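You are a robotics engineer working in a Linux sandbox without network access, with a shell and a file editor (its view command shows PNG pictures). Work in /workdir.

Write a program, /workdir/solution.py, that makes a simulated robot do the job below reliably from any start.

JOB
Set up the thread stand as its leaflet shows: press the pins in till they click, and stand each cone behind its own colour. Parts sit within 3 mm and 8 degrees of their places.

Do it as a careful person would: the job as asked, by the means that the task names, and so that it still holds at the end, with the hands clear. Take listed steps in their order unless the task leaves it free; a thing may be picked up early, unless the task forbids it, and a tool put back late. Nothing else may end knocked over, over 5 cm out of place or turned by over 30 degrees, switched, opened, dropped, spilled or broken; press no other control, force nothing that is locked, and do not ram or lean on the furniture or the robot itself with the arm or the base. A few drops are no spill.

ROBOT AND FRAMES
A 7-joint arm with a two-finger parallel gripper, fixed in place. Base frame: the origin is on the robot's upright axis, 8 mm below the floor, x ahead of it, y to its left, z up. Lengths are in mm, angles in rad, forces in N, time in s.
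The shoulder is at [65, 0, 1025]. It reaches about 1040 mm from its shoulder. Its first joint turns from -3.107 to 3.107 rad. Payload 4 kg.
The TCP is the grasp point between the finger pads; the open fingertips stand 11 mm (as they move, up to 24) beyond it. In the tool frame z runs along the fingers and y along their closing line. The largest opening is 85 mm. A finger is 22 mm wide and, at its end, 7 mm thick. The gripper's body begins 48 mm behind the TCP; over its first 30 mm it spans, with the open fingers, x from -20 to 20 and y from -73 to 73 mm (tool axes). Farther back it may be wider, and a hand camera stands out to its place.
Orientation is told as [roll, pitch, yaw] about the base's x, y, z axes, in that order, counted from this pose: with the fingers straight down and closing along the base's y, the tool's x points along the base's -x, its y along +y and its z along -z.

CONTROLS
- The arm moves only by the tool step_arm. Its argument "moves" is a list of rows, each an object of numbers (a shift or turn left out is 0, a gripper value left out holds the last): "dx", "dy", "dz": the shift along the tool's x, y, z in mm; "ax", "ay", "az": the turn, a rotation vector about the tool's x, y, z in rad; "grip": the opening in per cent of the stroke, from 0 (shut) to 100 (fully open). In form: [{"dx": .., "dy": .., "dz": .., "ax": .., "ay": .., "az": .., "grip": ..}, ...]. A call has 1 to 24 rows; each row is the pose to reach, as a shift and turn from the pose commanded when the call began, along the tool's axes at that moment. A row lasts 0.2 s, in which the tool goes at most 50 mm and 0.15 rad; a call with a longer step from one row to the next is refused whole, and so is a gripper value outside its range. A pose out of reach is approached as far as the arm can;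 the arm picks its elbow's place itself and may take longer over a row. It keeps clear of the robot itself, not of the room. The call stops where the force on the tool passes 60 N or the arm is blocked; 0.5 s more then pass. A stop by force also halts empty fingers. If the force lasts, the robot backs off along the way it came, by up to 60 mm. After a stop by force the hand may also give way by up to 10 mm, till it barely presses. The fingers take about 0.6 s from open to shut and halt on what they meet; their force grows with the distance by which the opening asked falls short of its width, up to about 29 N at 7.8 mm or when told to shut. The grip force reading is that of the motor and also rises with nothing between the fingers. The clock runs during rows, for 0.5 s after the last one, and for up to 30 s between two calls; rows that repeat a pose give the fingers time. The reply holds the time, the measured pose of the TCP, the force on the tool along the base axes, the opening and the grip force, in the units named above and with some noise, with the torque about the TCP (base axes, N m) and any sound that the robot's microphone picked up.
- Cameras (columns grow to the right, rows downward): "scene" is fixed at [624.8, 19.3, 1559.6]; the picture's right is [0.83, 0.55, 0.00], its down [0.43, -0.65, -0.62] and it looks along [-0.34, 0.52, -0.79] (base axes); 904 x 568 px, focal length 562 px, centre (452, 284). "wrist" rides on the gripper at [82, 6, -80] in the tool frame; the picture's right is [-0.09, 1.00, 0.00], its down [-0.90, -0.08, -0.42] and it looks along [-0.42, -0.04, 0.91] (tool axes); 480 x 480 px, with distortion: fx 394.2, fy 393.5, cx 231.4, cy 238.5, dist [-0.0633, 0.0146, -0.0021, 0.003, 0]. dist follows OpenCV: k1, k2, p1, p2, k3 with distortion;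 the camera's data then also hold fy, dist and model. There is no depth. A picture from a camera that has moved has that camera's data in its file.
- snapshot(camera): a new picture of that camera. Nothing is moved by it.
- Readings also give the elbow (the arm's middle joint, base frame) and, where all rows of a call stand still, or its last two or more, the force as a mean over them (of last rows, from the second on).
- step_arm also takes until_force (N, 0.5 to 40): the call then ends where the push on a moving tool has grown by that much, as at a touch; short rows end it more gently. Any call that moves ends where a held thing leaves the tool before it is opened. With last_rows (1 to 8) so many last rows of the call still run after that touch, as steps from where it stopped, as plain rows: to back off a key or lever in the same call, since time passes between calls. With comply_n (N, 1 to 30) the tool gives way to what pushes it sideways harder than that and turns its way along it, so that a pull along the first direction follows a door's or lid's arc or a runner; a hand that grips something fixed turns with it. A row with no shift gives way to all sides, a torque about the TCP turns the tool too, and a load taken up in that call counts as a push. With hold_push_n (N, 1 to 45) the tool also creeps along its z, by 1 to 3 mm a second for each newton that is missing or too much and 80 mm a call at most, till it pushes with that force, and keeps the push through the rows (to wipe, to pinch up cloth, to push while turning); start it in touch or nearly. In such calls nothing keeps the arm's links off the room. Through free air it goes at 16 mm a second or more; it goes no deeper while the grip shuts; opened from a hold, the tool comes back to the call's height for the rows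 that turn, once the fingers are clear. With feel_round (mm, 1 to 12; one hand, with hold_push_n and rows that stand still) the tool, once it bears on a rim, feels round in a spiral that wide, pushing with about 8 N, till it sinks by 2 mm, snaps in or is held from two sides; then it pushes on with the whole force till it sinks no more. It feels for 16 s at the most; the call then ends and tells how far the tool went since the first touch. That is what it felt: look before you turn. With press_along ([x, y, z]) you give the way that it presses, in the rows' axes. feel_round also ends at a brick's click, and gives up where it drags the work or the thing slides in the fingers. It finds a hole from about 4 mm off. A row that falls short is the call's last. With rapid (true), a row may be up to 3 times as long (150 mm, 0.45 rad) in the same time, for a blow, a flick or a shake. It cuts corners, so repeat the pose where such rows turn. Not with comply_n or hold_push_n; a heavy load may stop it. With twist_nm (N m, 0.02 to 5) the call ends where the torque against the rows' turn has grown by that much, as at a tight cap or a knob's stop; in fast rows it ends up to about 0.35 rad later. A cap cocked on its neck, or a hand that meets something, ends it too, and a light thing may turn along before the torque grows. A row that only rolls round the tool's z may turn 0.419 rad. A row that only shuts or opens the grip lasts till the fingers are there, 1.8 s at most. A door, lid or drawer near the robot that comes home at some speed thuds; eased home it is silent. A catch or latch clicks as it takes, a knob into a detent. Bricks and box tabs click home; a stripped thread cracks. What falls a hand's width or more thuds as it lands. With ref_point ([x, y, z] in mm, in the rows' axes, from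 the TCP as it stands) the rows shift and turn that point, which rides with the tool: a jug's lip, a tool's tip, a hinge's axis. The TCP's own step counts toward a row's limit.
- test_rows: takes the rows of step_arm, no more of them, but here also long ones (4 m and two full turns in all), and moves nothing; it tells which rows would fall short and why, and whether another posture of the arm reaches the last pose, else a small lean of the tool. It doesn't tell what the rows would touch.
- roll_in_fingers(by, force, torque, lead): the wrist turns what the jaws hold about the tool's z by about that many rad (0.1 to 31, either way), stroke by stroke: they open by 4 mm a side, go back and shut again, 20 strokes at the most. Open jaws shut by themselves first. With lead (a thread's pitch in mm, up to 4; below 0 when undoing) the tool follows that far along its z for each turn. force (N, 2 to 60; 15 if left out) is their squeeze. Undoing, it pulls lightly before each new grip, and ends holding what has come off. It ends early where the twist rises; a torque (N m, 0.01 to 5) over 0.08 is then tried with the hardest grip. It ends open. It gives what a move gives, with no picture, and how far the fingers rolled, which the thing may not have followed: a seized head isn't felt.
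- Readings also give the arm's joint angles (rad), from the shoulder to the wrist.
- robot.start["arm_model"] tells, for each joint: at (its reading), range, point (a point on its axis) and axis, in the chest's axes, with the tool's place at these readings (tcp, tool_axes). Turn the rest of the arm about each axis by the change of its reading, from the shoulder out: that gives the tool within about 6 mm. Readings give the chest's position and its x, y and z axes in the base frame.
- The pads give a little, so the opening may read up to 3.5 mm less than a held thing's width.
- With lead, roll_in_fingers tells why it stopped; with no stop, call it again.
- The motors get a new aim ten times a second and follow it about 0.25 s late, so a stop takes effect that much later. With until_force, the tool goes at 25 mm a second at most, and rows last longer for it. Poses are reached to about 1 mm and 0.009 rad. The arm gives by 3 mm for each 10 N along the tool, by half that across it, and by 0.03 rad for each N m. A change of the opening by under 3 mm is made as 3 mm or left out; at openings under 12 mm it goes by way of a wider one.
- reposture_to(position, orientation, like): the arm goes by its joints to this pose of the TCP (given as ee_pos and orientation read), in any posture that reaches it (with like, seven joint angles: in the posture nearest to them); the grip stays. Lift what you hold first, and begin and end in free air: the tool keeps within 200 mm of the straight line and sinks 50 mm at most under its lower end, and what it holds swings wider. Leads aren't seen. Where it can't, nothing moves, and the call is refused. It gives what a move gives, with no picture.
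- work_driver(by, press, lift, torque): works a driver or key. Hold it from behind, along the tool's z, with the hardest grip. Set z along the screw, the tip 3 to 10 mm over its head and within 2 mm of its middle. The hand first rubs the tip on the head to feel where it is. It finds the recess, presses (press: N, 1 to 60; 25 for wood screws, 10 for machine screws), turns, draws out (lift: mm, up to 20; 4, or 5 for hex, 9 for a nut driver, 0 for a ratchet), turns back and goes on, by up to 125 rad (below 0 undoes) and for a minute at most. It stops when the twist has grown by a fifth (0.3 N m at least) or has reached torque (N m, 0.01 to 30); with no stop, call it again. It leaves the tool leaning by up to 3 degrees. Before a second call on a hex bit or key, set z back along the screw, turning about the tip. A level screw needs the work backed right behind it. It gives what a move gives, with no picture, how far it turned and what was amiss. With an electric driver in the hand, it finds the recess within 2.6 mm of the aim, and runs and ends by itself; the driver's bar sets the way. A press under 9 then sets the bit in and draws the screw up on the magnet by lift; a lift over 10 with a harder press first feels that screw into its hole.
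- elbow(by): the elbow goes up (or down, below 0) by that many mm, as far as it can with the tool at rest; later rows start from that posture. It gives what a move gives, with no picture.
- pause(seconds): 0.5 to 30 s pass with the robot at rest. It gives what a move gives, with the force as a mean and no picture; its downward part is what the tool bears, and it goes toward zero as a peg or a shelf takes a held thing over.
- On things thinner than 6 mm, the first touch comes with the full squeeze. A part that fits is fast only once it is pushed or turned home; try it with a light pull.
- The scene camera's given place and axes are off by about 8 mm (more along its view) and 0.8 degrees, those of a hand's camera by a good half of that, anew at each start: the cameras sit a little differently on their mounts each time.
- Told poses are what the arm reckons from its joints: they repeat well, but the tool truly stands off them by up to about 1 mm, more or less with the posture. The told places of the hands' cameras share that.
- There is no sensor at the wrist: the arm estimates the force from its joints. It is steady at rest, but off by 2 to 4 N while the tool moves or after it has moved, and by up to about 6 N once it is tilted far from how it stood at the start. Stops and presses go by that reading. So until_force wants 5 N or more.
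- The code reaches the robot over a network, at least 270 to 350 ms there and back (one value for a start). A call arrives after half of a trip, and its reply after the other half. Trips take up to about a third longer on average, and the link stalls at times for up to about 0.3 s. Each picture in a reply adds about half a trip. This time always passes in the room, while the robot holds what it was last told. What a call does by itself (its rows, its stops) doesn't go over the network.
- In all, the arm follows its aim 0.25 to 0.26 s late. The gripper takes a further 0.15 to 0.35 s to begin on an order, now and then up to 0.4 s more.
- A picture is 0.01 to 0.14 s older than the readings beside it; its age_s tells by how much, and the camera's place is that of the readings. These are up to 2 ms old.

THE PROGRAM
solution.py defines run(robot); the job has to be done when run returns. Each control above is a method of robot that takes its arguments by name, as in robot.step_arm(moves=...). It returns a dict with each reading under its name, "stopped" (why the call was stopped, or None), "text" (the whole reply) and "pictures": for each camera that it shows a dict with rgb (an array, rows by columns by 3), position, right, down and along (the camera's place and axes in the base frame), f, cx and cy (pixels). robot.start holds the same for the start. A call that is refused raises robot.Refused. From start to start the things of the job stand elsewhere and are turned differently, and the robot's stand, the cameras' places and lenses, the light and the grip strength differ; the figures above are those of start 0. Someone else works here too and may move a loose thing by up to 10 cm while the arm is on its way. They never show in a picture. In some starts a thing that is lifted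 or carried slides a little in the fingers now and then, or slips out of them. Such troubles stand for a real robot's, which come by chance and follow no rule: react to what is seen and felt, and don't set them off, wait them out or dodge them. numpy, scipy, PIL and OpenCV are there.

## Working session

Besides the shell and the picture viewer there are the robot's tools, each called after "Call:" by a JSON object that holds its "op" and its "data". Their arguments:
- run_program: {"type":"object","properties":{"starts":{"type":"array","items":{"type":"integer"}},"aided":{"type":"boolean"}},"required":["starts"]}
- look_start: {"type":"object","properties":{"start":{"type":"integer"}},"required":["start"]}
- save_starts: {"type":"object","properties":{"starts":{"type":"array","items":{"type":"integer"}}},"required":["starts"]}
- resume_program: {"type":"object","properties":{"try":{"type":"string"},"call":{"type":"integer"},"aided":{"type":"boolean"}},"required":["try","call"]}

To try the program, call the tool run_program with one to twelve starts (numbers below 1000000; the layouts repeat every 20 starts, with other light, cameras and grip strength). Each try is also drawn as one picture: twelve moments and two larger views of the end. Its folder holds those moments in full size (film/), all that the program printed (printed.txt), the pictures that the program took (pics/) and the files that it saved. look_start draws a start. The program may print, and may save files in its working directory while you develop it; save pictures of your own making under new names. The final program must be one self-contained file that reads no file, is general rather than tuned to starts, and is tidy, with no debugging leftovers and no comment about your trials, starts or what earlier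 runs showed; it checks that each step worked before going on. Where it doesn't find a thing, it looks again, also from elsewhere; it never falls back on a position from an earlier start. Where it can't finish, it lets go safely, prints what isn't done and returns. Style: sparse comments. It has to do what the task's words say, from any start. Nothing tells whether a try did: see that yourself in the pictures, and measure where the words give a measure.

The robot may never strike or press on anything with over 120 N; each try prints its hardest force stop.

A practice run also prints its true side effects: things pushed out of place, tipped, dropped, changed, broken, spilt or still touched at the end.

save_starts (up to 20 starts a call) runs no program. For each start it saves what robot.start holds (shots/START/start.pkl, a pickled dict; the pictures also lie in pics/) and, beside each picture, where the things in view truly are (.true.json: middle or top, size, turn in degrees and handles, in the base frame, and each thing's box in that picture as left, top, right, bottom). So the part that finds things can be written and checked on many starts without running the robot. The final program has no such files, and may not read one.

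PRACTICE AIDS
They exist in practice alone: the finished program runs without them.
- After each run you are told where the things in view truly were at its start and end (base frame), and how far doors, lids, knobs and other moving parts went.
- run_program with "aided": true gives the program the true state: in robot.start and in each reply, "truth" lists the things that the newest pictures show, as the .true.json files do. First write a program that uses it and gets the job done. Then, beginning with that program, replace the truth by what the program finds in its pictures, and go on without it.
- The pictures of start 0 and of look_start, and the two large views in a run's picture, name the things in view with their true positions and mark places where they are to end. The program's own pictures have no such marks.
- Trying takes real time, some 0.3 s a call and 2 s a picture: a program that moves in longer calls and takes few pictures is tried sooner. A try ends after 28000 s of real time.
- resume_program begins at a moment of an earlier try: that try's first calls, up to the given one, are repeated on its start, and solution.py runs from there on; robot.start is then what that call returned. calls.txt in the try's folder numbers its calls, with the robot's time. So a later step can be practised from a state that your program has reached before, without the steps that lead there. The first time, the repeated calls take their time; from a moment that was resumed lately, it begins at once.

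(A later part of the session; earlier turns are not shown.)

View /workdir/tmp/m0.png

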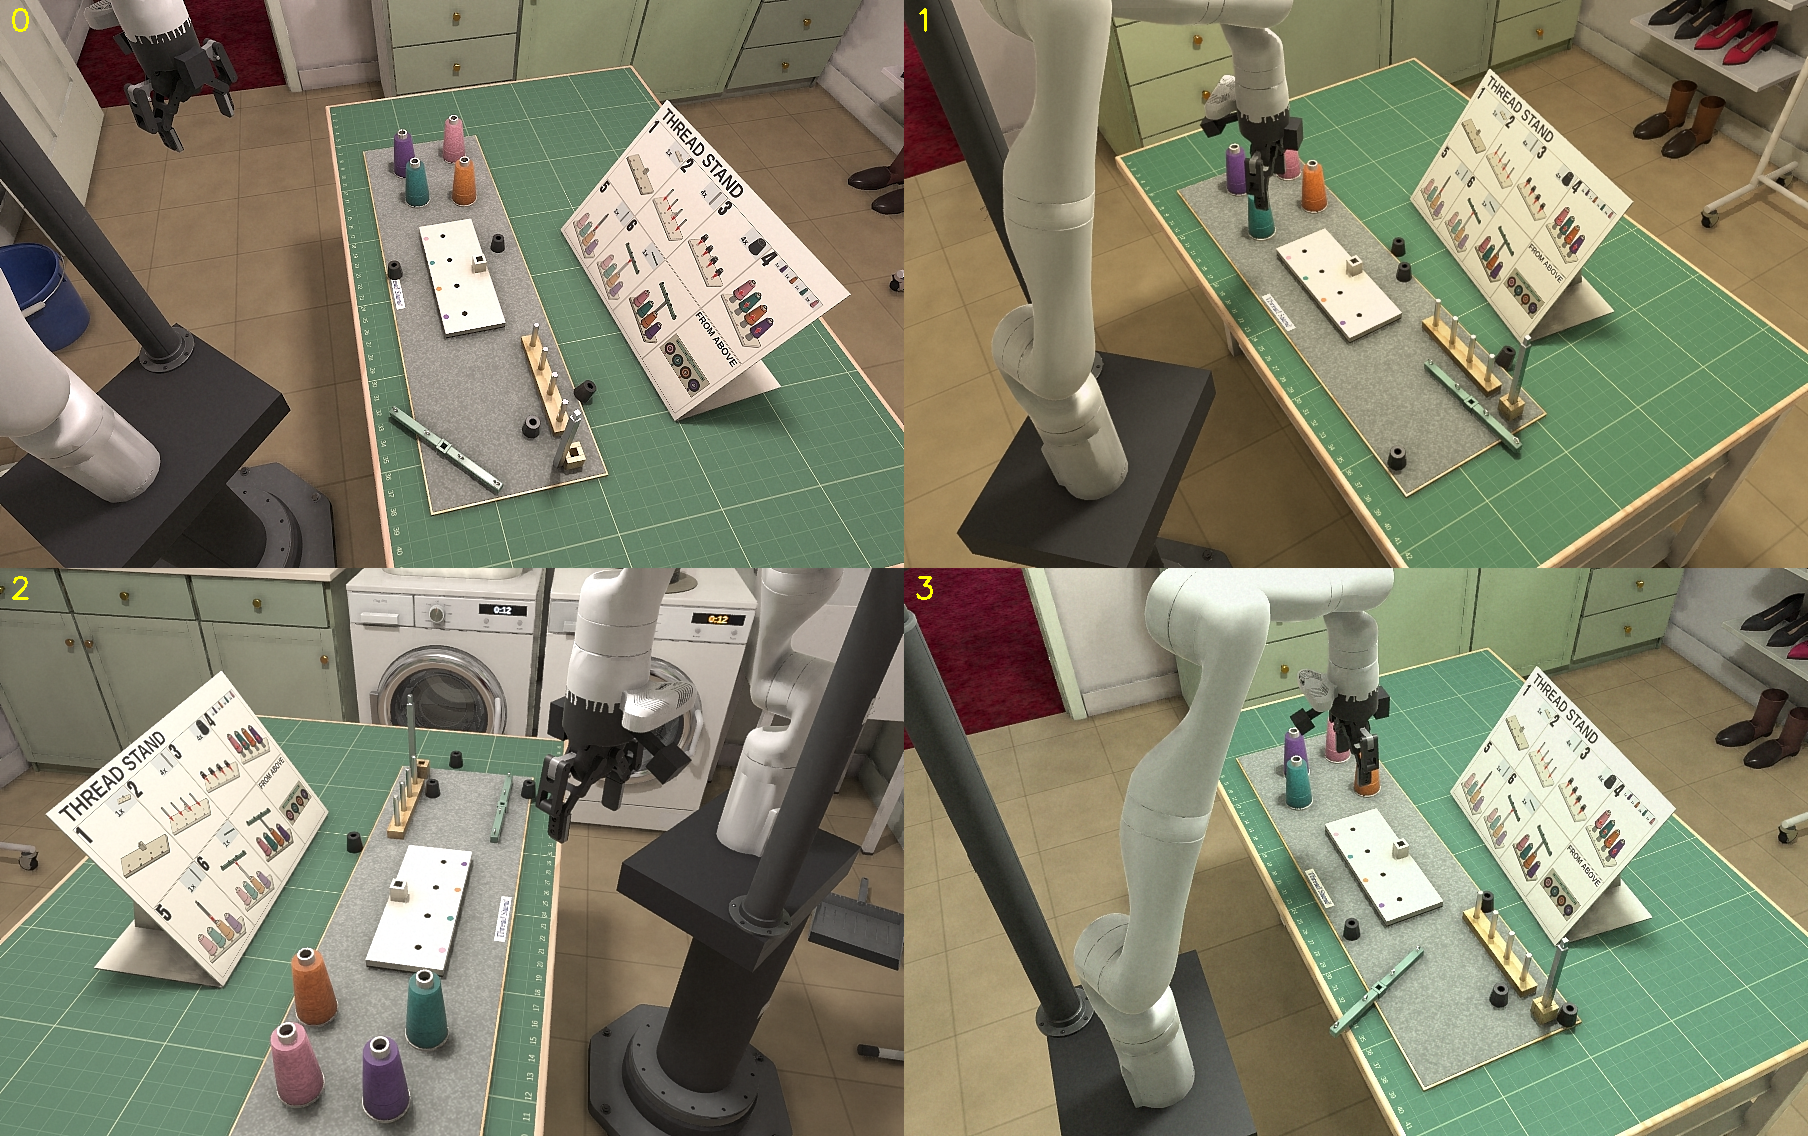

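View /workdir/tmp/m1.png

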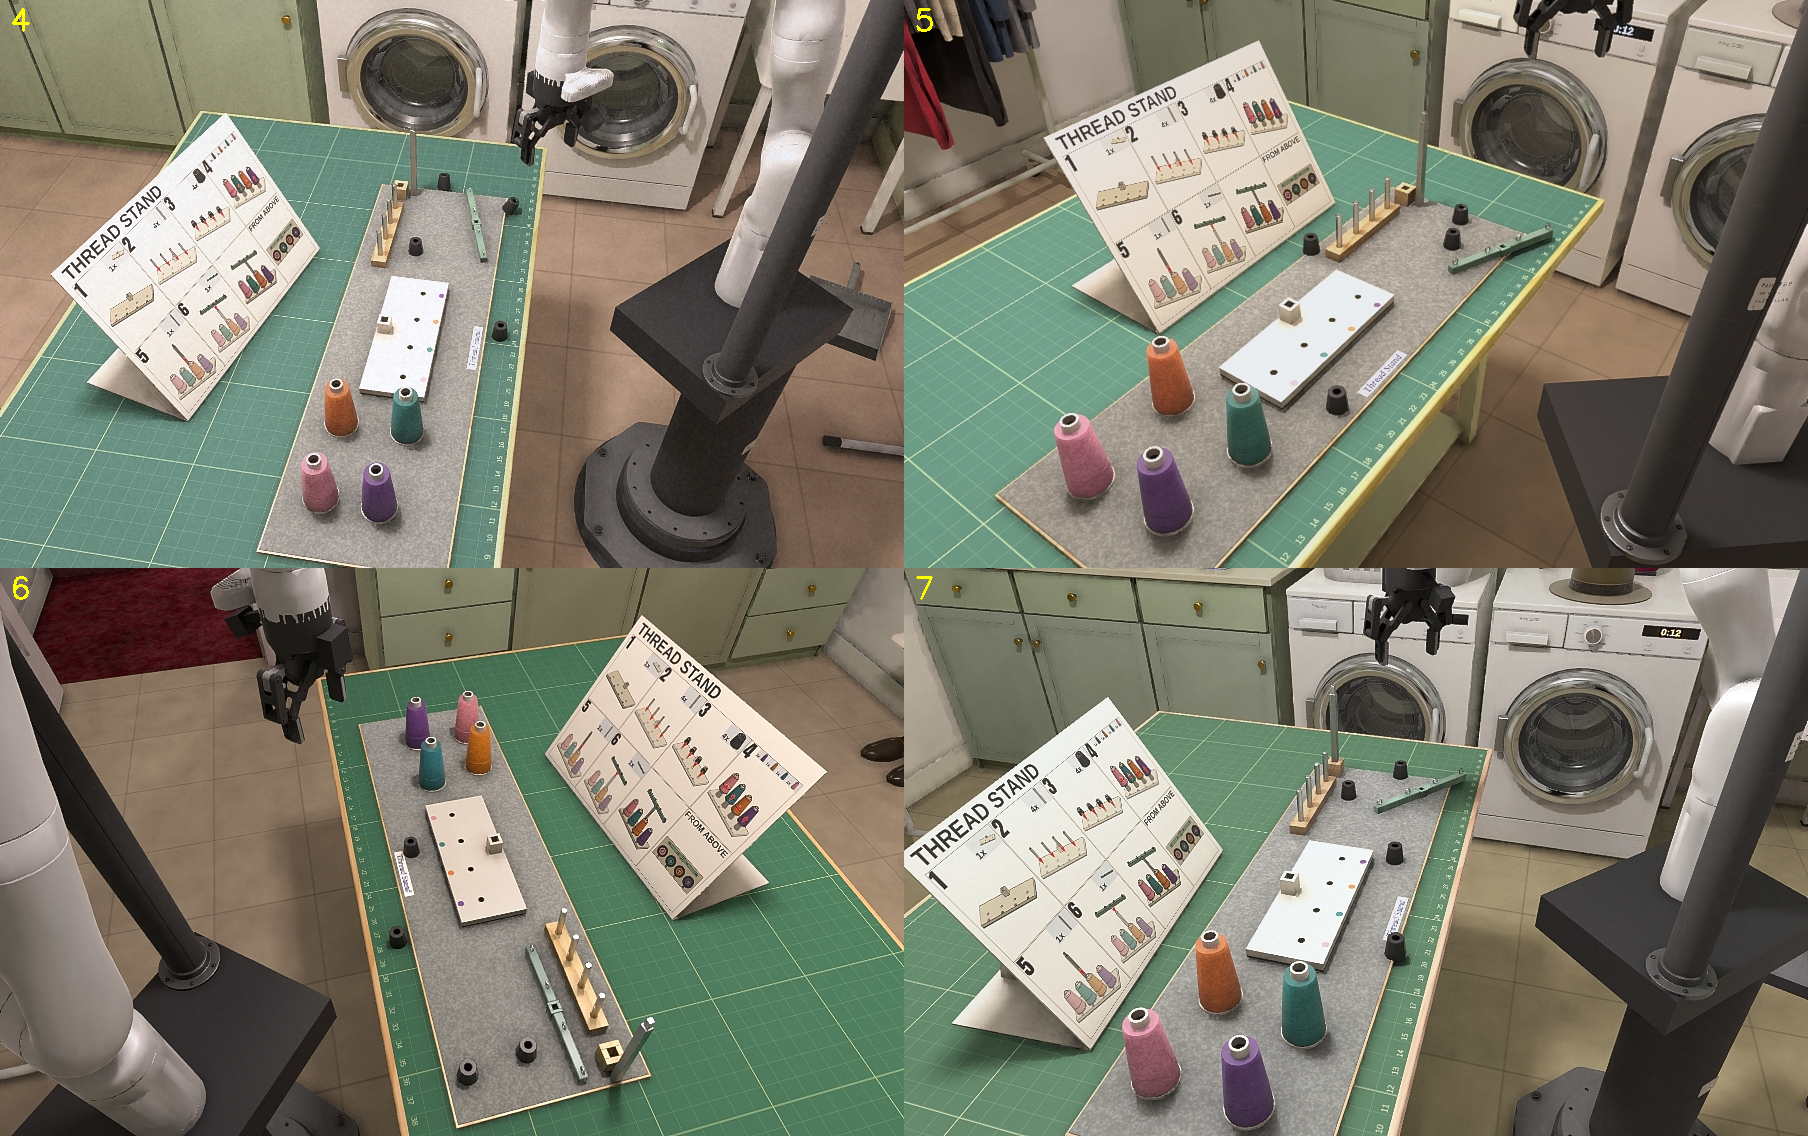

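View /workdir/tmp/m2.png

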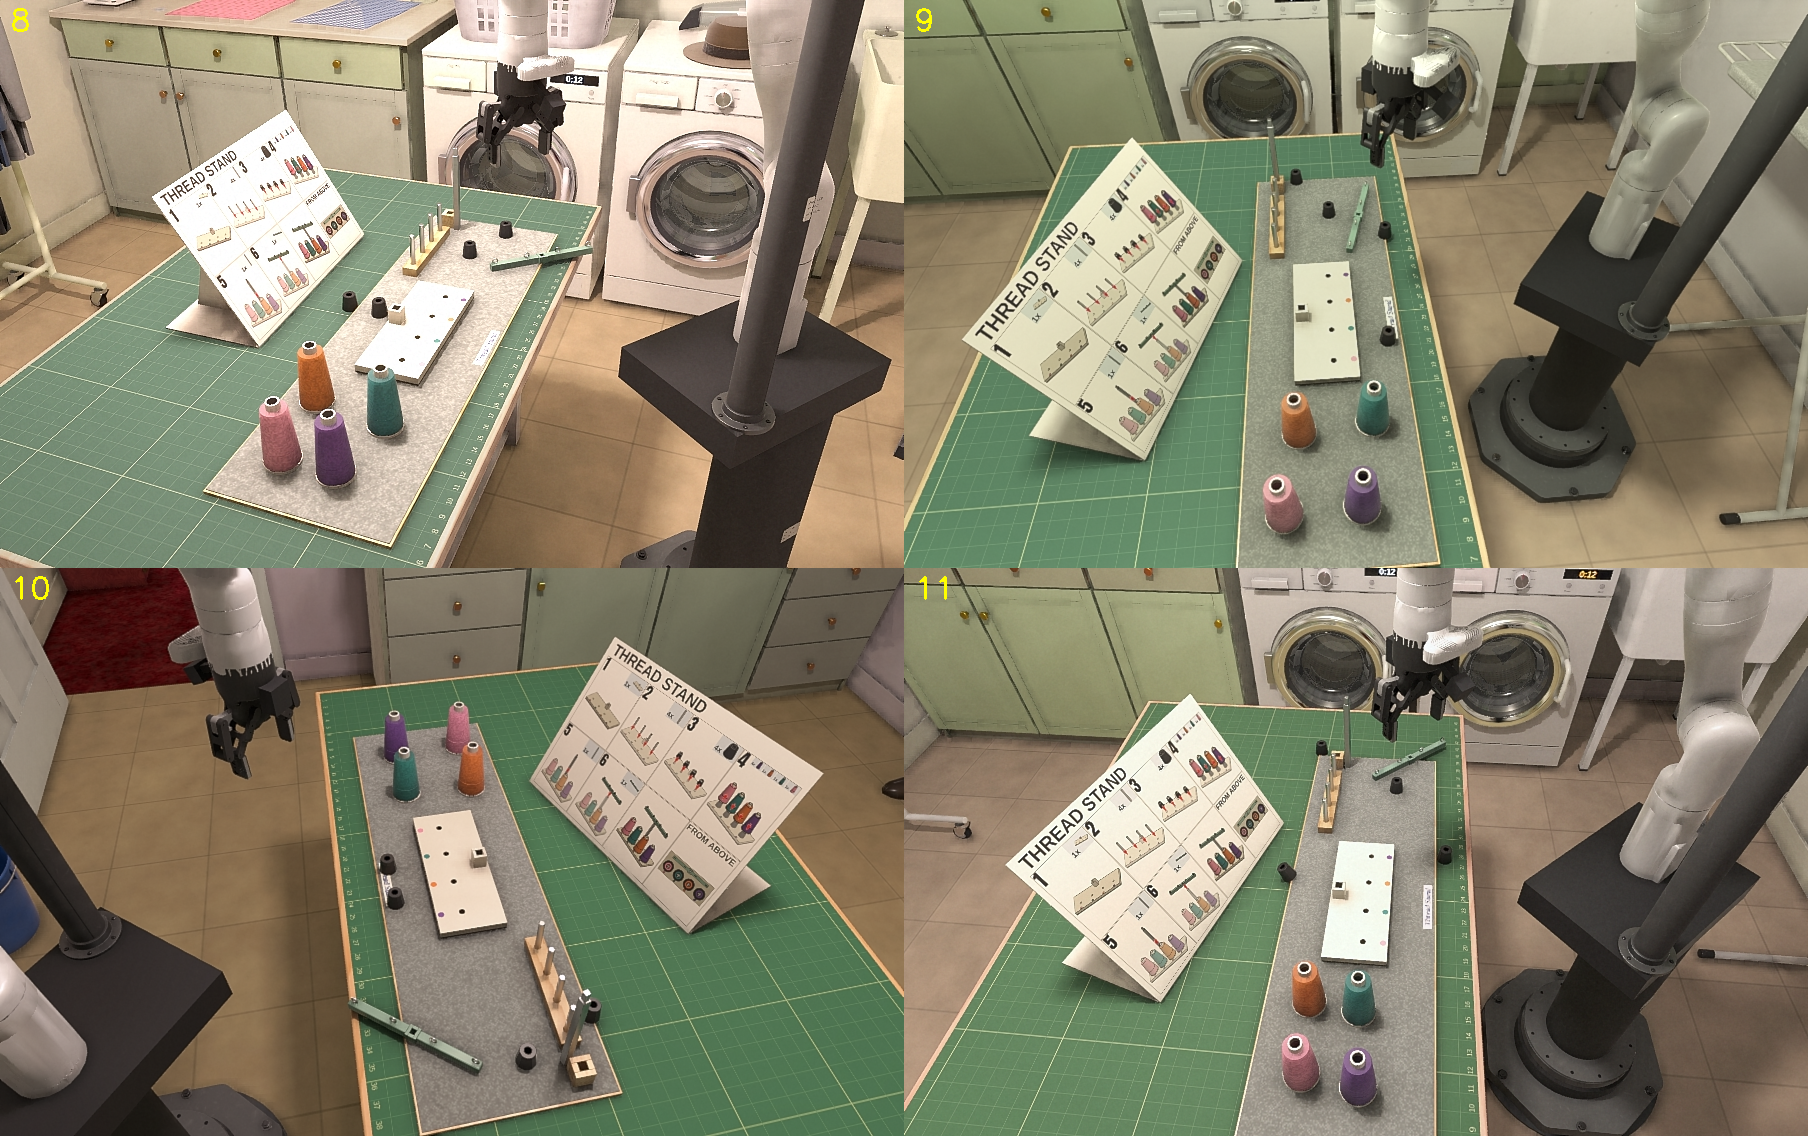

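View /workdir/tmp/m3.png

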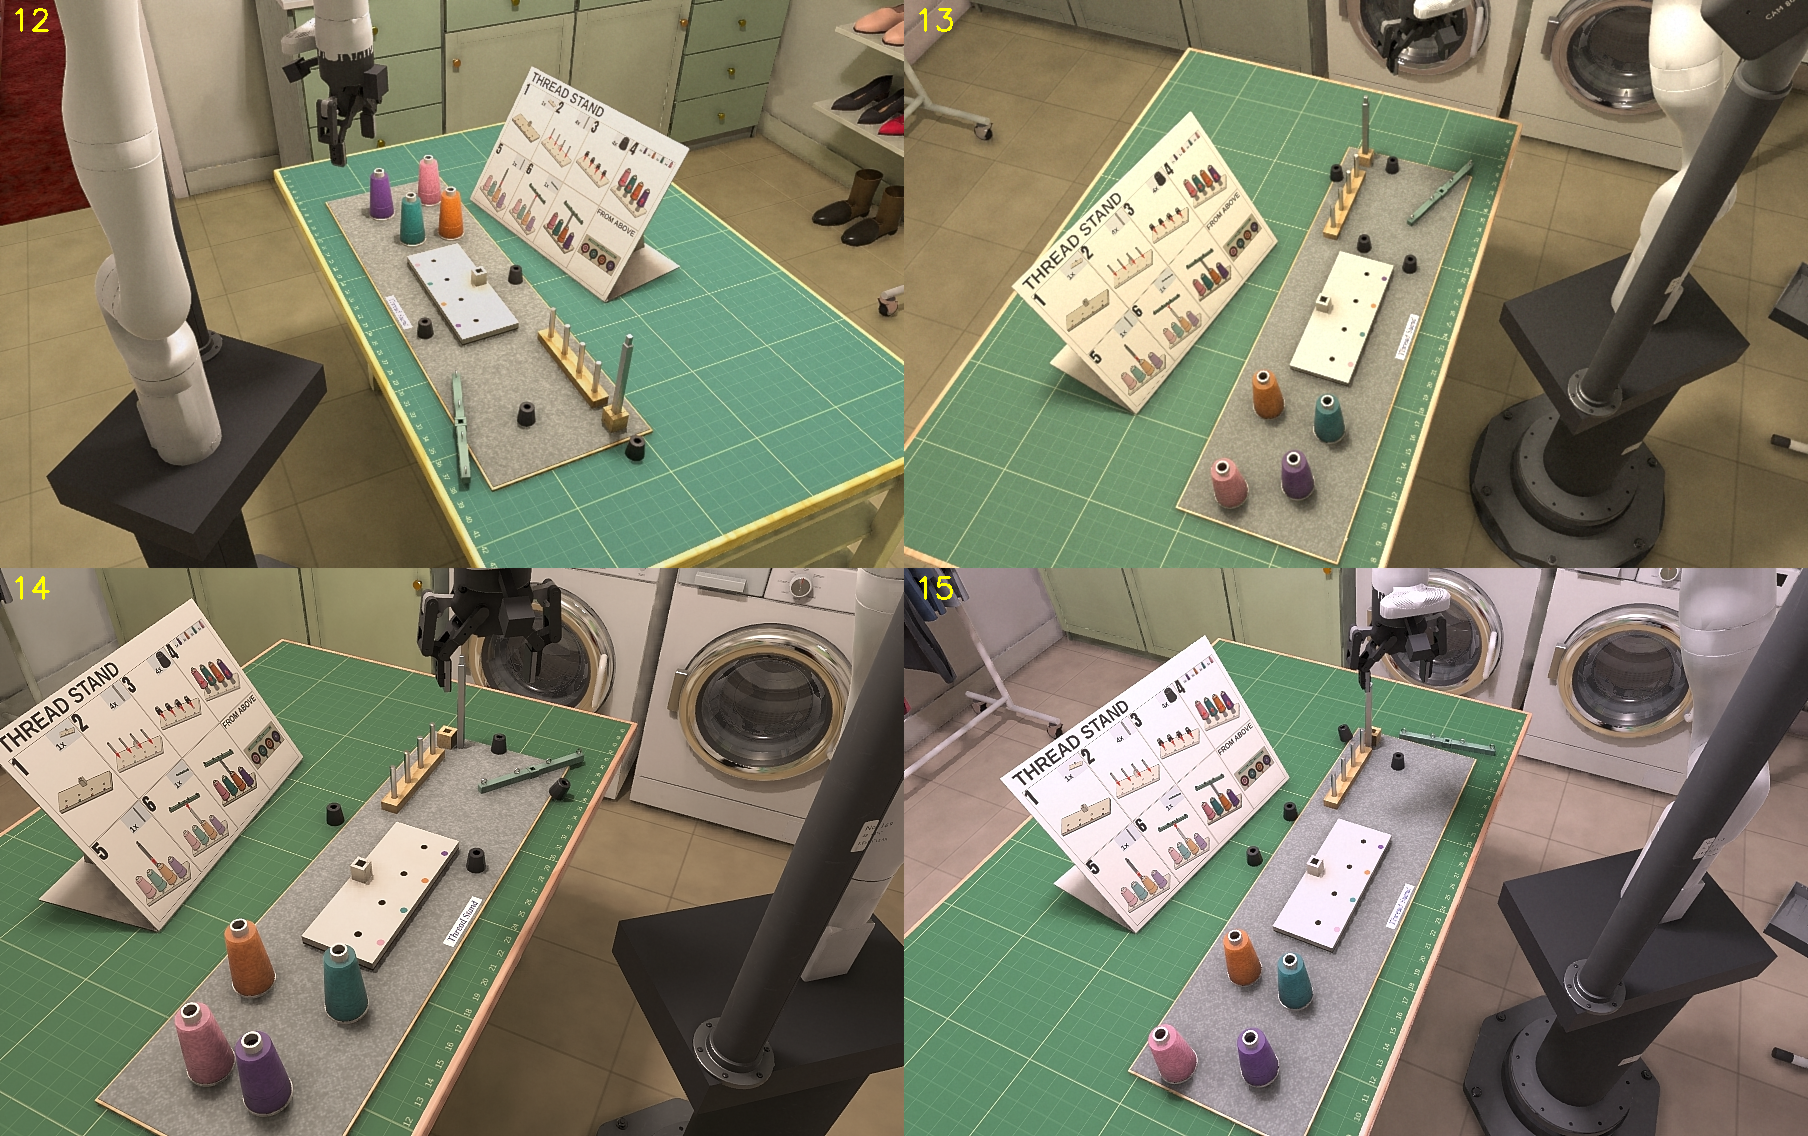

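View /workdir/tmp/m4.png

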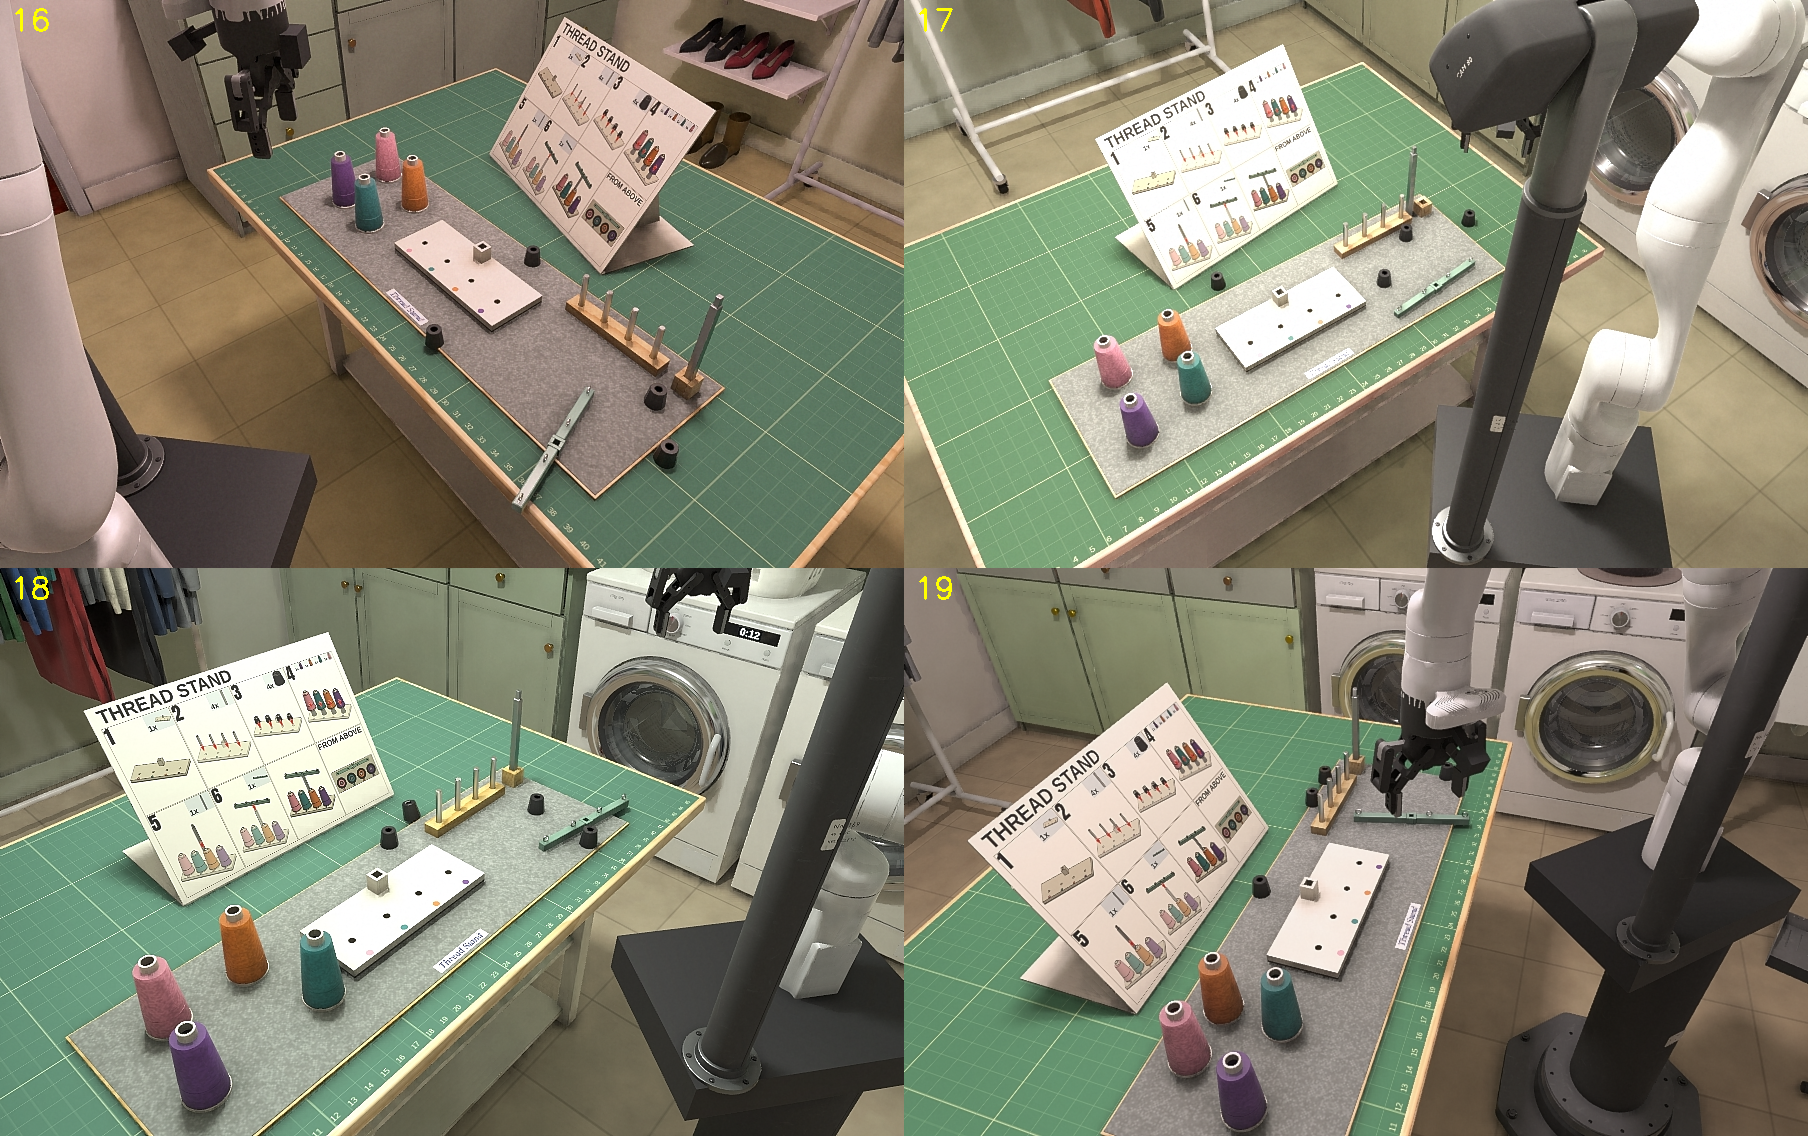

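```bash
cd /workdir; cat > tmp/tab.py <<'E'
import pickle,cv2,numpy as np,json
def truth(s):
    T={}
    for c in('scene','wrist'):
        for t in json.load(open(f'shots/{s}/pics/000_{c}.true.json'))['things']:
            T[(t['name'],tuple(t['centre']))]=t
    return [T[k] for k in sorted(T)]
if __name__=='__main__':
  for s in range(20):
    T=truth(s)
    b=[t for t in T if t['name']=='thread stand base']
    pins=np.array([t['centre'] for t in T if t['name']=='cone pin'])
    if not b:
        print(s,'no base', sorted(set(t['name'] for t in T))==0, [(t['name'][:6],t['tilt']) for t in T if t['tilt']]);continue
    b=b[0];a=np.radians(b['yaw']);R=np.array([[np.cos(a),np.sin(a)],[-np.sin(a),np.cos(a)]])
    f=lambda p:tuple(int(v) for v in R@(np.array(p[:2])-b['centre'][:2]))
    print(s,'base',b['centre'],b['size'],b['yaw'],'z',b['foot_top_z'],'robot',f([65,0]))
    print('    ',' '.join(f"{t['name'].replace('cone ','')[:3]}{f(t['centre'])}".replace(' ','')+(f"T{t['tilt']}" if t['tilt'] else '')+(f"y{(t['yaw']-b['yaw']+180)%360-180:.0f}" if t['name'] in('guide bar','square mast') else '') for t in T if 'stand' not in t['name'] and 'pin' !=t['name'][-3:]))
E
python3 tmp/tab.py
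```

```text
0 no base False [('cone h', 22)]
1 base [325.0, 438.0, 775.0] [259.0, 106.0, 44.0] -46.0 z [753.0, 797.0] robot (134, -491)
     hol(-20,149) hol(46,115) hol(359,-113) hol(295,147)T20 gui(338,39)y6 ora(-217,79) pin(-336,86) pur(-345,-23) squ(378,86)y3 tea(-202,-46)
2 base [287.0, 546.0, 776.0] [260.0, 107.0, 44.0] -52.0 z [754.0, 799.0] robot (293, -511)
     hol(344,-128) hol(134,152) hol(314,52) hol(444,29) gui(285,-84)y-1 ora(-210,94) pin(-316,75) pur(-316,-24) squ(359,99)y176 tea(-219,-50)
3 base [522.0, 261.0, 778.0] [266.0, 109.0, 45.0] -88.0 z [756.0, 801.0] robot (244, -465)
     hol(121,-112) hol(335,43) hol(160,124) hol(409,118) gui(246,-122)y-66 ora(-211,69) pin(-336,58) pur(-318,-40) squ(387,90)y-180 tea(-232,-69)
4 base [313.0, 561.0, 767.0] [252.0, 104.0, 43.0] -45.0 z [745.0, 788.0] robot (221, -572)
     hol(38,-153) hol(365,-140)T23 hol(212,24) hol(419,3)T16 gui(301,-78)y16 ora(-184,67) pin(-310,64) pur(-311,-20) squ(376,58)y-180 tea(-182,-35)
5 no base False []
6 base [241.0, 529.0, 775.0] [254.0, 105.0, 43.0] -50.0 z [753.0, 797.0] robot (292, -474)
     hol(-41,-95) hol(122,-149) hol(345,-98) hol(336,-15) gui(288,40)y2 ora(-219,70) pin(-311,72) pur(-315,-27) squ(394,88)y-171 tea(-196,-25)
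7 base [313.0, 529.0, 772.0] [269.0, 110.0, 46.0] -45.0 z [749.0, 795.0] robot (198, -549)
     hol(-73,-138) hol(139,-91) hol(314,36) hol(415,-42) gui(352,-95)y140 ora(-210,59) pin(-340,79) pur(-347,-36) squ(393,84)y-2 tea(-233,-60)
8 base [375.0, 486.0, 764.0] [269.0, 110.0, 46.0] -50.0 z [741.0, 787.0] robot (173, -549)
     hol(31,89) hol(44,154) hol(280,3) hol(383,-40) gui(303,-138)y-52 ora(-216,79) pin(-343,65) pur(-342,-17) squ(378,67)y-179 tea(-232,-41)
9 base [402.0, 519.0, 775.0] [258.0, 106.0, 44.0] -49.0 z [753.0, 797.0] robot (170, -594)
     hol(-49,-108) hol(214,-133) hol(285,-21) hol(402,45) gui(266,-83)y165 ora(-212,46) pin(-330,69) pur(-328,-39) squ(377,86)y-180 tea(-201,-65)
10 base [377.0, 549.0, 764.0] [256.0, 105.0, 44.0] -50.0 z [743.0, 786.0] robot (220, -591)
     hol(-30,-111) hol(43,-109) hol(339,20) hol(294,127) gui(276,-120)y-130 ora(-202,71) pin(-329,74) pur(-324,-51) squ(351,70)y-164 tea(-210,-50)
11 base [307.0, 476.0, 761.0] [254.0, 105.0, 43.0] -42.0 z [740.0, 783.0] robot (138, -515)
     hol(118,-149) hol(49,140)T25 hol(298,-50) hol(421,123) gui(394,-76)y-49 ora(-198,62) pin(-306,57) pur(-318,-22) squ(369,57)y166 tea(-206,-13)
12 base [308.0, 457.0, 773.0] [256.0, 105.0, 44.0] -44.0 z [751.0, 795.0] robot (142, -497)
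     hol(72,-96) hol(3,111) hol(313,-32) hol(429,83) gui(287,-128)y-20 ora(-184,64) pin(-318,73) pur(-308,-37) squ(374,83)y-179 tea(-196,-12)
13 no base False []
14 base [274.0, 515.0, 774.0] [253.0, 104.0, 43.0] -39.0 z [752.0, 795.0] robot (161, -531)
     hol(104,-89) hol(320,-140)T23 hol(110,154) hol(392,-2) gui(348,-82)y-36 ora(-202,70) pin(-316,41) pur(-317,-35) squ(371,60)y-169 tea(-183,-50)
15 base [229.0, 494.0, 776.0] [250.0, 103.0, 43.0] -39.0 z [754.0, 797.0] robot (183, -487)
     hol(-3,155) hol(116,145) hol(315,8) hol(358,142)T18 gui(420,-60)y-83 ora(-205,57) pin(-364,70) pur(-324,-34) squ(338,81)y-168 tea(-209,-29)
16 base [315.0, 577.0, 765.0] [254.0, 104.0, 43.0] -44.0 z [743.0, 786.0] robot (220, -588)
     hol(88,-128) hol(45,109) hol(359,36) hol(420,-19) gui(328,-119)y-72 ora(-211,52) pin(-327,70) pur(-305,-40) squ(372,85)y-180 tea(-214,-47)
17 no base False []
18 no base False [('cone h', 16)]
19 base [204.0, 565.0, 775.0] [261.0, 107.0, 44.0] -44.0 z [753.0, 797.0] robot (292, -502)
     hol(0,121) hol(409,-93) hol(250,129) hol(328,132) gui(249,-62)y-76 ora(-220,75) pin(-299,83) pur(-340,-10) squ(381,85)y-180 tea(-220,-8)
```

```bash
cd /workdir; mkdir -p dev; cat > dev/base0.py <<'E'
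import numpy as np, cv2, pickle
from scipy.spatial.transform import Rotation as Rot
R0=np.diag([-1.,1.,-1.])
def rot_of(o): return Rot.from_euler('xyz',o).as_matrix()@R0
def down(yaw,pitch=0.,roll=0.): return rot_of([roll,pitch,yaw])
class Arm:
    def __init__(s,robot):
        s.r=robot; s.last=robot.start; s.sync(); s.n=0
    def sync(s):
        s.p=np.array(s.last['ee_pos'],float); s.R=rot_of(s.last['orientation'])
    def row(s,p,R,grip=None):
        d=s.R.T@(np.array(p)-s.p); a=Rot.from_matrix(s.R.T@R).as_rotvec()
        r=dict(zip(('dx','dy','dz','ax','ay','az'),map(float,[*d,*a])))
        if grip is not None: r['grip']=float(grip)
        return r
    def go(s,p=None,R=None,grip=None,step=45,hold=0,**kw):
        p=s.p if p is None else np.array(p,float); R=s.R if R is None else R
        a=Rot.from_matrix(s.R.T@R).as_rotvec()
        n=max(1,int(np.ceil(max(np.linalg.norm(p-s.p)/step,np.linalg.norm(a)/0.14))))
        path=[(s.p+(p-s.p)*k/n,s.R@Rot.from_rotvec(a*k/n).as_matrix()) for k in range(1,n+1)]+[(p,R)]*hold
        while path:
            part,path=path[:24],path[24:]
            s.last=s.r.step_arm(moves=[s.row(*q,grip) for q in part],**kw)
            s.p,s.R=part[-1]
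            if s.last['stopped']:
                print('stopped',s.last['stopped']); s.sync(); break
        return s.last
    def snap(s,name,cam='wrist'):
        r=s.r.snapshot(camera=cam)
        pickle.dump((r,s.last),open(f'{name}.pkl','wb'))
        return r
E
cat > dev/ex1.py <<'E'
def run(robot):
    A=Arm(robot)
    T=robot.start['truth']; print(T)
    c=np.array([325.,438,753]); a=np.radians(-46); u=np.array([np.cos(a),np.sin(a),0]); v=np.array([-np.sin(a),np.cos(a),0]); Z=np.array([0,0,1.])
    yaw=a+np.pi/2
    r=A.go(c+Z*300,down(yaw)); print(r['text'], r.keys(), r['pictures'].keys())
    r=A.snap('top'); print(r['text'],r.keys())
    for i,x in enumerate((-130,-45,45,130)):
        for j,(y,z) in enumerate(((150,170),(220,270))):
            r=A.go(c+u*x+v*y+Z*z,down(yaw,-0.45)); print(r['ee_pos'],A.p,r['orientation'],r['contact_force'])
            A.snap(f'leaf{j}{i}')
    A.go(c+Z*300,down(yaw))
    for nm,p,h in (('base',c,130),('cone',np.array([231,650,753.]),170),('pin',np.array([545,334,753.]),130),('mast',np.array([650,226,753.]),230),('bar',np.array([589,222,753.])-v*30-u*20,210),('hold',np.array([493,101,753.]),70)):
        A.go(p+Z*280); A.go(p+Z*h); A.snap(nm); A.go(p+Z*280)
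    A.go(c+Z*300,down(yaw,0.43)); A.snap('top2')
E
cat dev/base0.py dev/ex1.py > solution.py; python3 - <<'E'
import pickle,numpy as np
d=pickle.load(open('/workdir/shots/1/start.pkl','rb'))['pictures']['scene']
a=np.radians(-46);u=np.array([np.cos(a),np.sin(a),0]); v=np.array([-np.sin(a),np.cos(a),0]);c=np.array([325.,438,745])
def ray(x,y): return d['along']+d['right']*(x-d['cx'])/d['f']+d['down']*(y-d['cy'])/d['f']
for b,t in (((507,200),(586,69)),((622,343),(728,203))):
    r=ray(*b);p=d['position']+r*(745-d['position'][2])/r[2];print((p-c)@u,(p-c)@v)
    r=ray(*t);q=d['position']+r*((p-d['position'])@u)/(r@u);print((q-c)@u,(q-c)@v,q[2]-745)
E
```

```text
-121.4099887282658 235.17192398425064
-121.40998872826579 398.27278995260707 244.37952064086085
286.56988232795175 188.8041748535648
286.5698823279517 353.0674912399312 233.49178245232883
```

```bash
cd /workdir; sed -i 's/(-130,-45,45,130)/(-70,30,130,230)/; s/((150,170),(220,270))/((165,110),(235,200))/' dev/ex1.py; cat dev/base0.py dev/ex1.py > solution.py
```

```text
(no output)
```

Call:
{"op": "run_program", "data": {"starts": [1], "aided": true}}

```text
start 1: the program ran to its end; ended at 71 s after 45 calls; force stops 0; side effects: none; picture: runs/003_start1/film.png
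truly, at the start (base frame, mm): cone holder middle [418.0, 557.0, 760.0], turned 44.0 degrees; pink thread cone middle [153.0, 740.0, 806.0], turned 163.0 degrees; cone holder middle [440.0, 485.0, 767.0], turned 132.0 degrees; teal thread cone middle [151.0, 551.0, 806.0], turned 37.0 degrees; cone holder middle [636.0, 328.0, 764.0], turned -2.0 degrees; orange thread cone middle [231.0, 650.0, 806.0], turned -70.0 degrees; cone holder middle [493.0, 101.0, 767.0], turned -104.0 degrees; purple thread cone middle [68.0, 670.0, 806.0], turned -99.0 degrees; square mast middle [650.0, 226.0, 842.0], turned -43.0 degrees; guide bar middle [589.0, 222.0, 766.0], turned -40.0 degrees; cone pin middle [513.0, 367.0, 791.0], turned -26.0 degrees; cone pin middle [545.0, 334.0, 791.0], turned 137.0 degrees; cone pin middle [577.0, 301.0, 791.0], turned -142.0 degrees; cone pin middle [609.0, 268.0, 791.0], turned 10.0 degrees; thread stand base middle [325.0, 438.0, 775.0], turned -46.0 degrees; thread stand project board middle [325.0, 438.0, 763.0], turned -46.0 degrees
truly, at the end (base frame, mm): cone holder middle [418.0, 557.0, 760.0], turned 44.0 degrees; pink thread cone middle [153.0, 740.0, 806.0], turned 163.0 degrees; cone holder middle [440.0, 485.0, 767.0], turned 132.0 degrees; teal thread cone middle [151.0, 551.0, 806.0], turned 37.0 degrees; cone holder middle [636.0, 328.0, 764.0], turned -2.0 degrees; orange thread cone middle [231.0, 650.0, 806.0], turned -70.0 degrees; cone holder middle [493.0, 101.0, 767.0], turned -104.0 degrees; purple thread cone middle [68.0, 670.0, 806.0], turned -99.0 degrees; square mast middle [650.0, 226.0, 842.0], turned -43.0 degrees; guide bar middle [589.0, 222.0, 766.0], turned -40.0 degrees; cone pin middle [513.0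, 367.0, 791.0], turned -26.0 degrees; cone pin middle [545.0, 334.0, 791.0], turned 137.0 degrees; cone pin middle [577.0, 301.0, 791.0], turned -142.0 degrees; cone pin middle [609.0, 268.0, 791.0], turned 10.0 degrees; thread stand base middle [325.0, 438.0, 775.0], turned -46.0 degrees; thread stand project board middle [325.0, 438.0, 763.0], turned -46.0 degrees
 17.0, 26.0], 'yaw': -40.0, 'tilt': 0, 'foot_top_z': [753.0, 779.0]}, {'name': 'cone pin', 'centre': [513.0, 367.0, 791.0], 'size': [10.0, 10.0, 77.0], 'yaw': -26.0, 'tilt': 0, 'foot_top_z': [753.0, 829.0]}, {'name': 'cone pin', 'centre': [545.0, 334.0, 791.0], 'size': [10.0, 10.0, 77.0], 'yaw': 137.0, 'tilt': 0, 'foot_top_z': [753.0, 829.0]}, {'name': 'cone pin', 'centre': [577.0, 301.0, 791.0], 'size': [10.0, 10.0, 77.0], 'yaw': -142.0, 'tilt': 0, 'foot_top_z': [753.0, 829.0]}, {'name': 'cone pin', 'centre': [609.0, 268.0, 791.0], 'size': [10.0, 10.0, 77.0], 'yaw': 10.0, 'tilt': 0, 'foot_top_z': [753.0, 829.0]}, {'name': 'thread stand base', 'centre': [325.0, 438.0, 775.0], 'size': [259.0, 106.0, 44.0], 'yaw': -46.0, 'tilt': 0, 'foot_top_z': [753.0, 797.0]}, {'name': 'thread stand project board', 'centre': [325.0, 438.0, 763.0], 'size': [824.0, 268.0, 36.0], 'yaw': -46.0, 'tilt': 0, 'foot_top_z': [745.0, 782.0]}]
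time_s: 1.9
ee_pos: [325.1, 437.5, 1052.6]
orientation: [0.004, 0.0, 0.766]
contact_force: [0.9, -1.0, -2.2]
torque: [0.29, 0.28, -0.49]
opening: 85.2
grasp_force: 0.0
joint angles: [0.911, 0.503, -0.199, 1.18, 0.093, 1.466, 2.813]
elbow: [188.0, 156.1, 1393.9]
joints allow a turn about the tool's z of: [6.283, -0.349]
chest position: [0.0, -0.1, 1024.6]
chest axes: [[1.0, 0.0, 0.0], [0.0, 1.0, 0.0], [0.0, 0.0, 1.0]] dict_keys(['stopped', 'text', 'time_s', 'ee_pos', 'orientation', 'contact_force', 'torque', 'opening', 'grasp_force', 'joint angles', 'elbow', "joints allow a turn about the tool's z of", 'chest position', 'chest axes', 'truth', 'pictures']) dict_keys([])
taken dict_keys(['stopped', 'text', 'taken', 'truth', 'pictures'])
[395.2, 603.3, 863.8] [395.06498112 602.97241715 863.        ] [0.0, -0.447, 0.766] [-0.7, 1.1, -3.3]
[446.0, 651.2, 953.0] [445.41876715 651.59850308 953.        ] [0.002, -0.448, 0.766] [1.4, 0.4, -2.5]
[464.1, 531.0, 862.3] [464.53081817 531.03843712 863.        ] [0.002, -0.448, 0.766] [0.8, -0.6, -2.4]
[514.8, 579.2, 951.5] [514.88460419 579.66452305 953.        ] [0.002, -0.445, 0.766] [-0.8, 1.1, -4.1]
[533.8, 459.8, 862.4] [533.99665522 459.10445708 863.        ] [0.002, -0.449, 0.766] [-0.9, 0.6, -3.1]
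[583.9, 508.1, 952.3] [584.35044124 507.73054301 953.        ] [0.004, -0.445, 0.766] [-0.8, 1.2, -5.2]
[603.3, 387.2, 862.6] [603.46249226 387.17047705 863.        ] [0.002, -0.45, 0.766] [-0.2, 0.7, -2.7]
[653.6, 435.2, 952.9] [653.81627829 435.79656298 953.        ] [0.001, -0.449, 0.766] [1.0, 0.2, -3.2]
```

```bash
cd /workdir; ls runs/003_start1 runs/003_start1/pics; head -5 runs/003_start1/calls.txt | cut -c1-300; cat > tmp/show.py <<'E'
import sys,pickle,cv2,numpy as np
out,cols,sc=sys.argv[1],int(sys.argv[2]),float(sys.argv[3])
ims=[]
for f in sys.argv[4:]:
    if f.endswith('.pkl'):
        r=pickle.load(open(f,'rb'))[0]; im=list(r['pictures'].values())[0]['rgb'][:,:,::-1]
    else: im=cv2.imread(f)
    im=cv2.resize(im,None,fx=sc,fy=sc,interpolation=cv2.INTER_CUBIC if sc>1 else cv2.INTER_AREA)
    cv2.putText(im,f.split('/')[-1][:-4],(3,14),0,0.5,(0,255,255),1)
    ims.append(im)
h=max(i.shape[0] for i in ims);w=max(i.shape[1] for i in ims)
ims=[cv2.copyMakeBorder(i,0,h-i.shape[0],0,w-i.shape[1],0) for i in ims]
while len(ims)%cols: ims.append(ims[0]*0)
cv2.imwrite(out,np.vstack([np.hstack(ims[i:i+cols]) for i in range(0,len(ims),cols)]))
E
R=runs/003_start1; python3 tmp/show.py tmp/a.png 4 1 $R/leaf1?.pkl $R/leaf0?.pkl;  python3 tmp/show.py tmp/b.png 4 1 $R/{top,top2,base,cone,pin,mast,bar,hold}.pkl
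```

```text
runs/003_start1:
bar.pkl
base.pkl
calls.txt
cone.pkl
film
film.png
hold.pkl
leaf00.pkl
leaf01.pkl
leaf02.pkl
leaf03.pkl
leaf10.pkl
leaf11.pkl
leaf12.pkl
leaf13.pkl
mast.pkl
pics
pin.pkl
printed.txt
solution.py
top.pkl
top2.pkl

runs/003_start1/pics:
000_scene.json
000_scene.png
000_wrist.json
000_wrist.png
002_wrist.json
002_wrist.png
004_wrist.json
004_wrist.png
007_wrist.json
007_wrist.png
009_wrist.json
009_wrist.png
012_wrist.json
012_wrist.png
014_wrist.json
014_wrist.png
017_wrist.json
017_wrist.png
019_wrist.json
019_wrist.png
022_wrist.json
022_wrist.png
027_wrist.json
027_wrist.png
032_wrist.json
032_wrist.png
037_wrist.json
037_wrist.png
042_wrist.json
042_wrist.png
047_wrist.json
047_wrist.png
052_wrist.json
052_wrist.png
056_wrist.json
056_wrist.png
1 1.9 s step_arm
2 2.4 s snapshot
3 4.6 s step_arm
4 5.0 s snapshot
5 6.8 s step_arm
```

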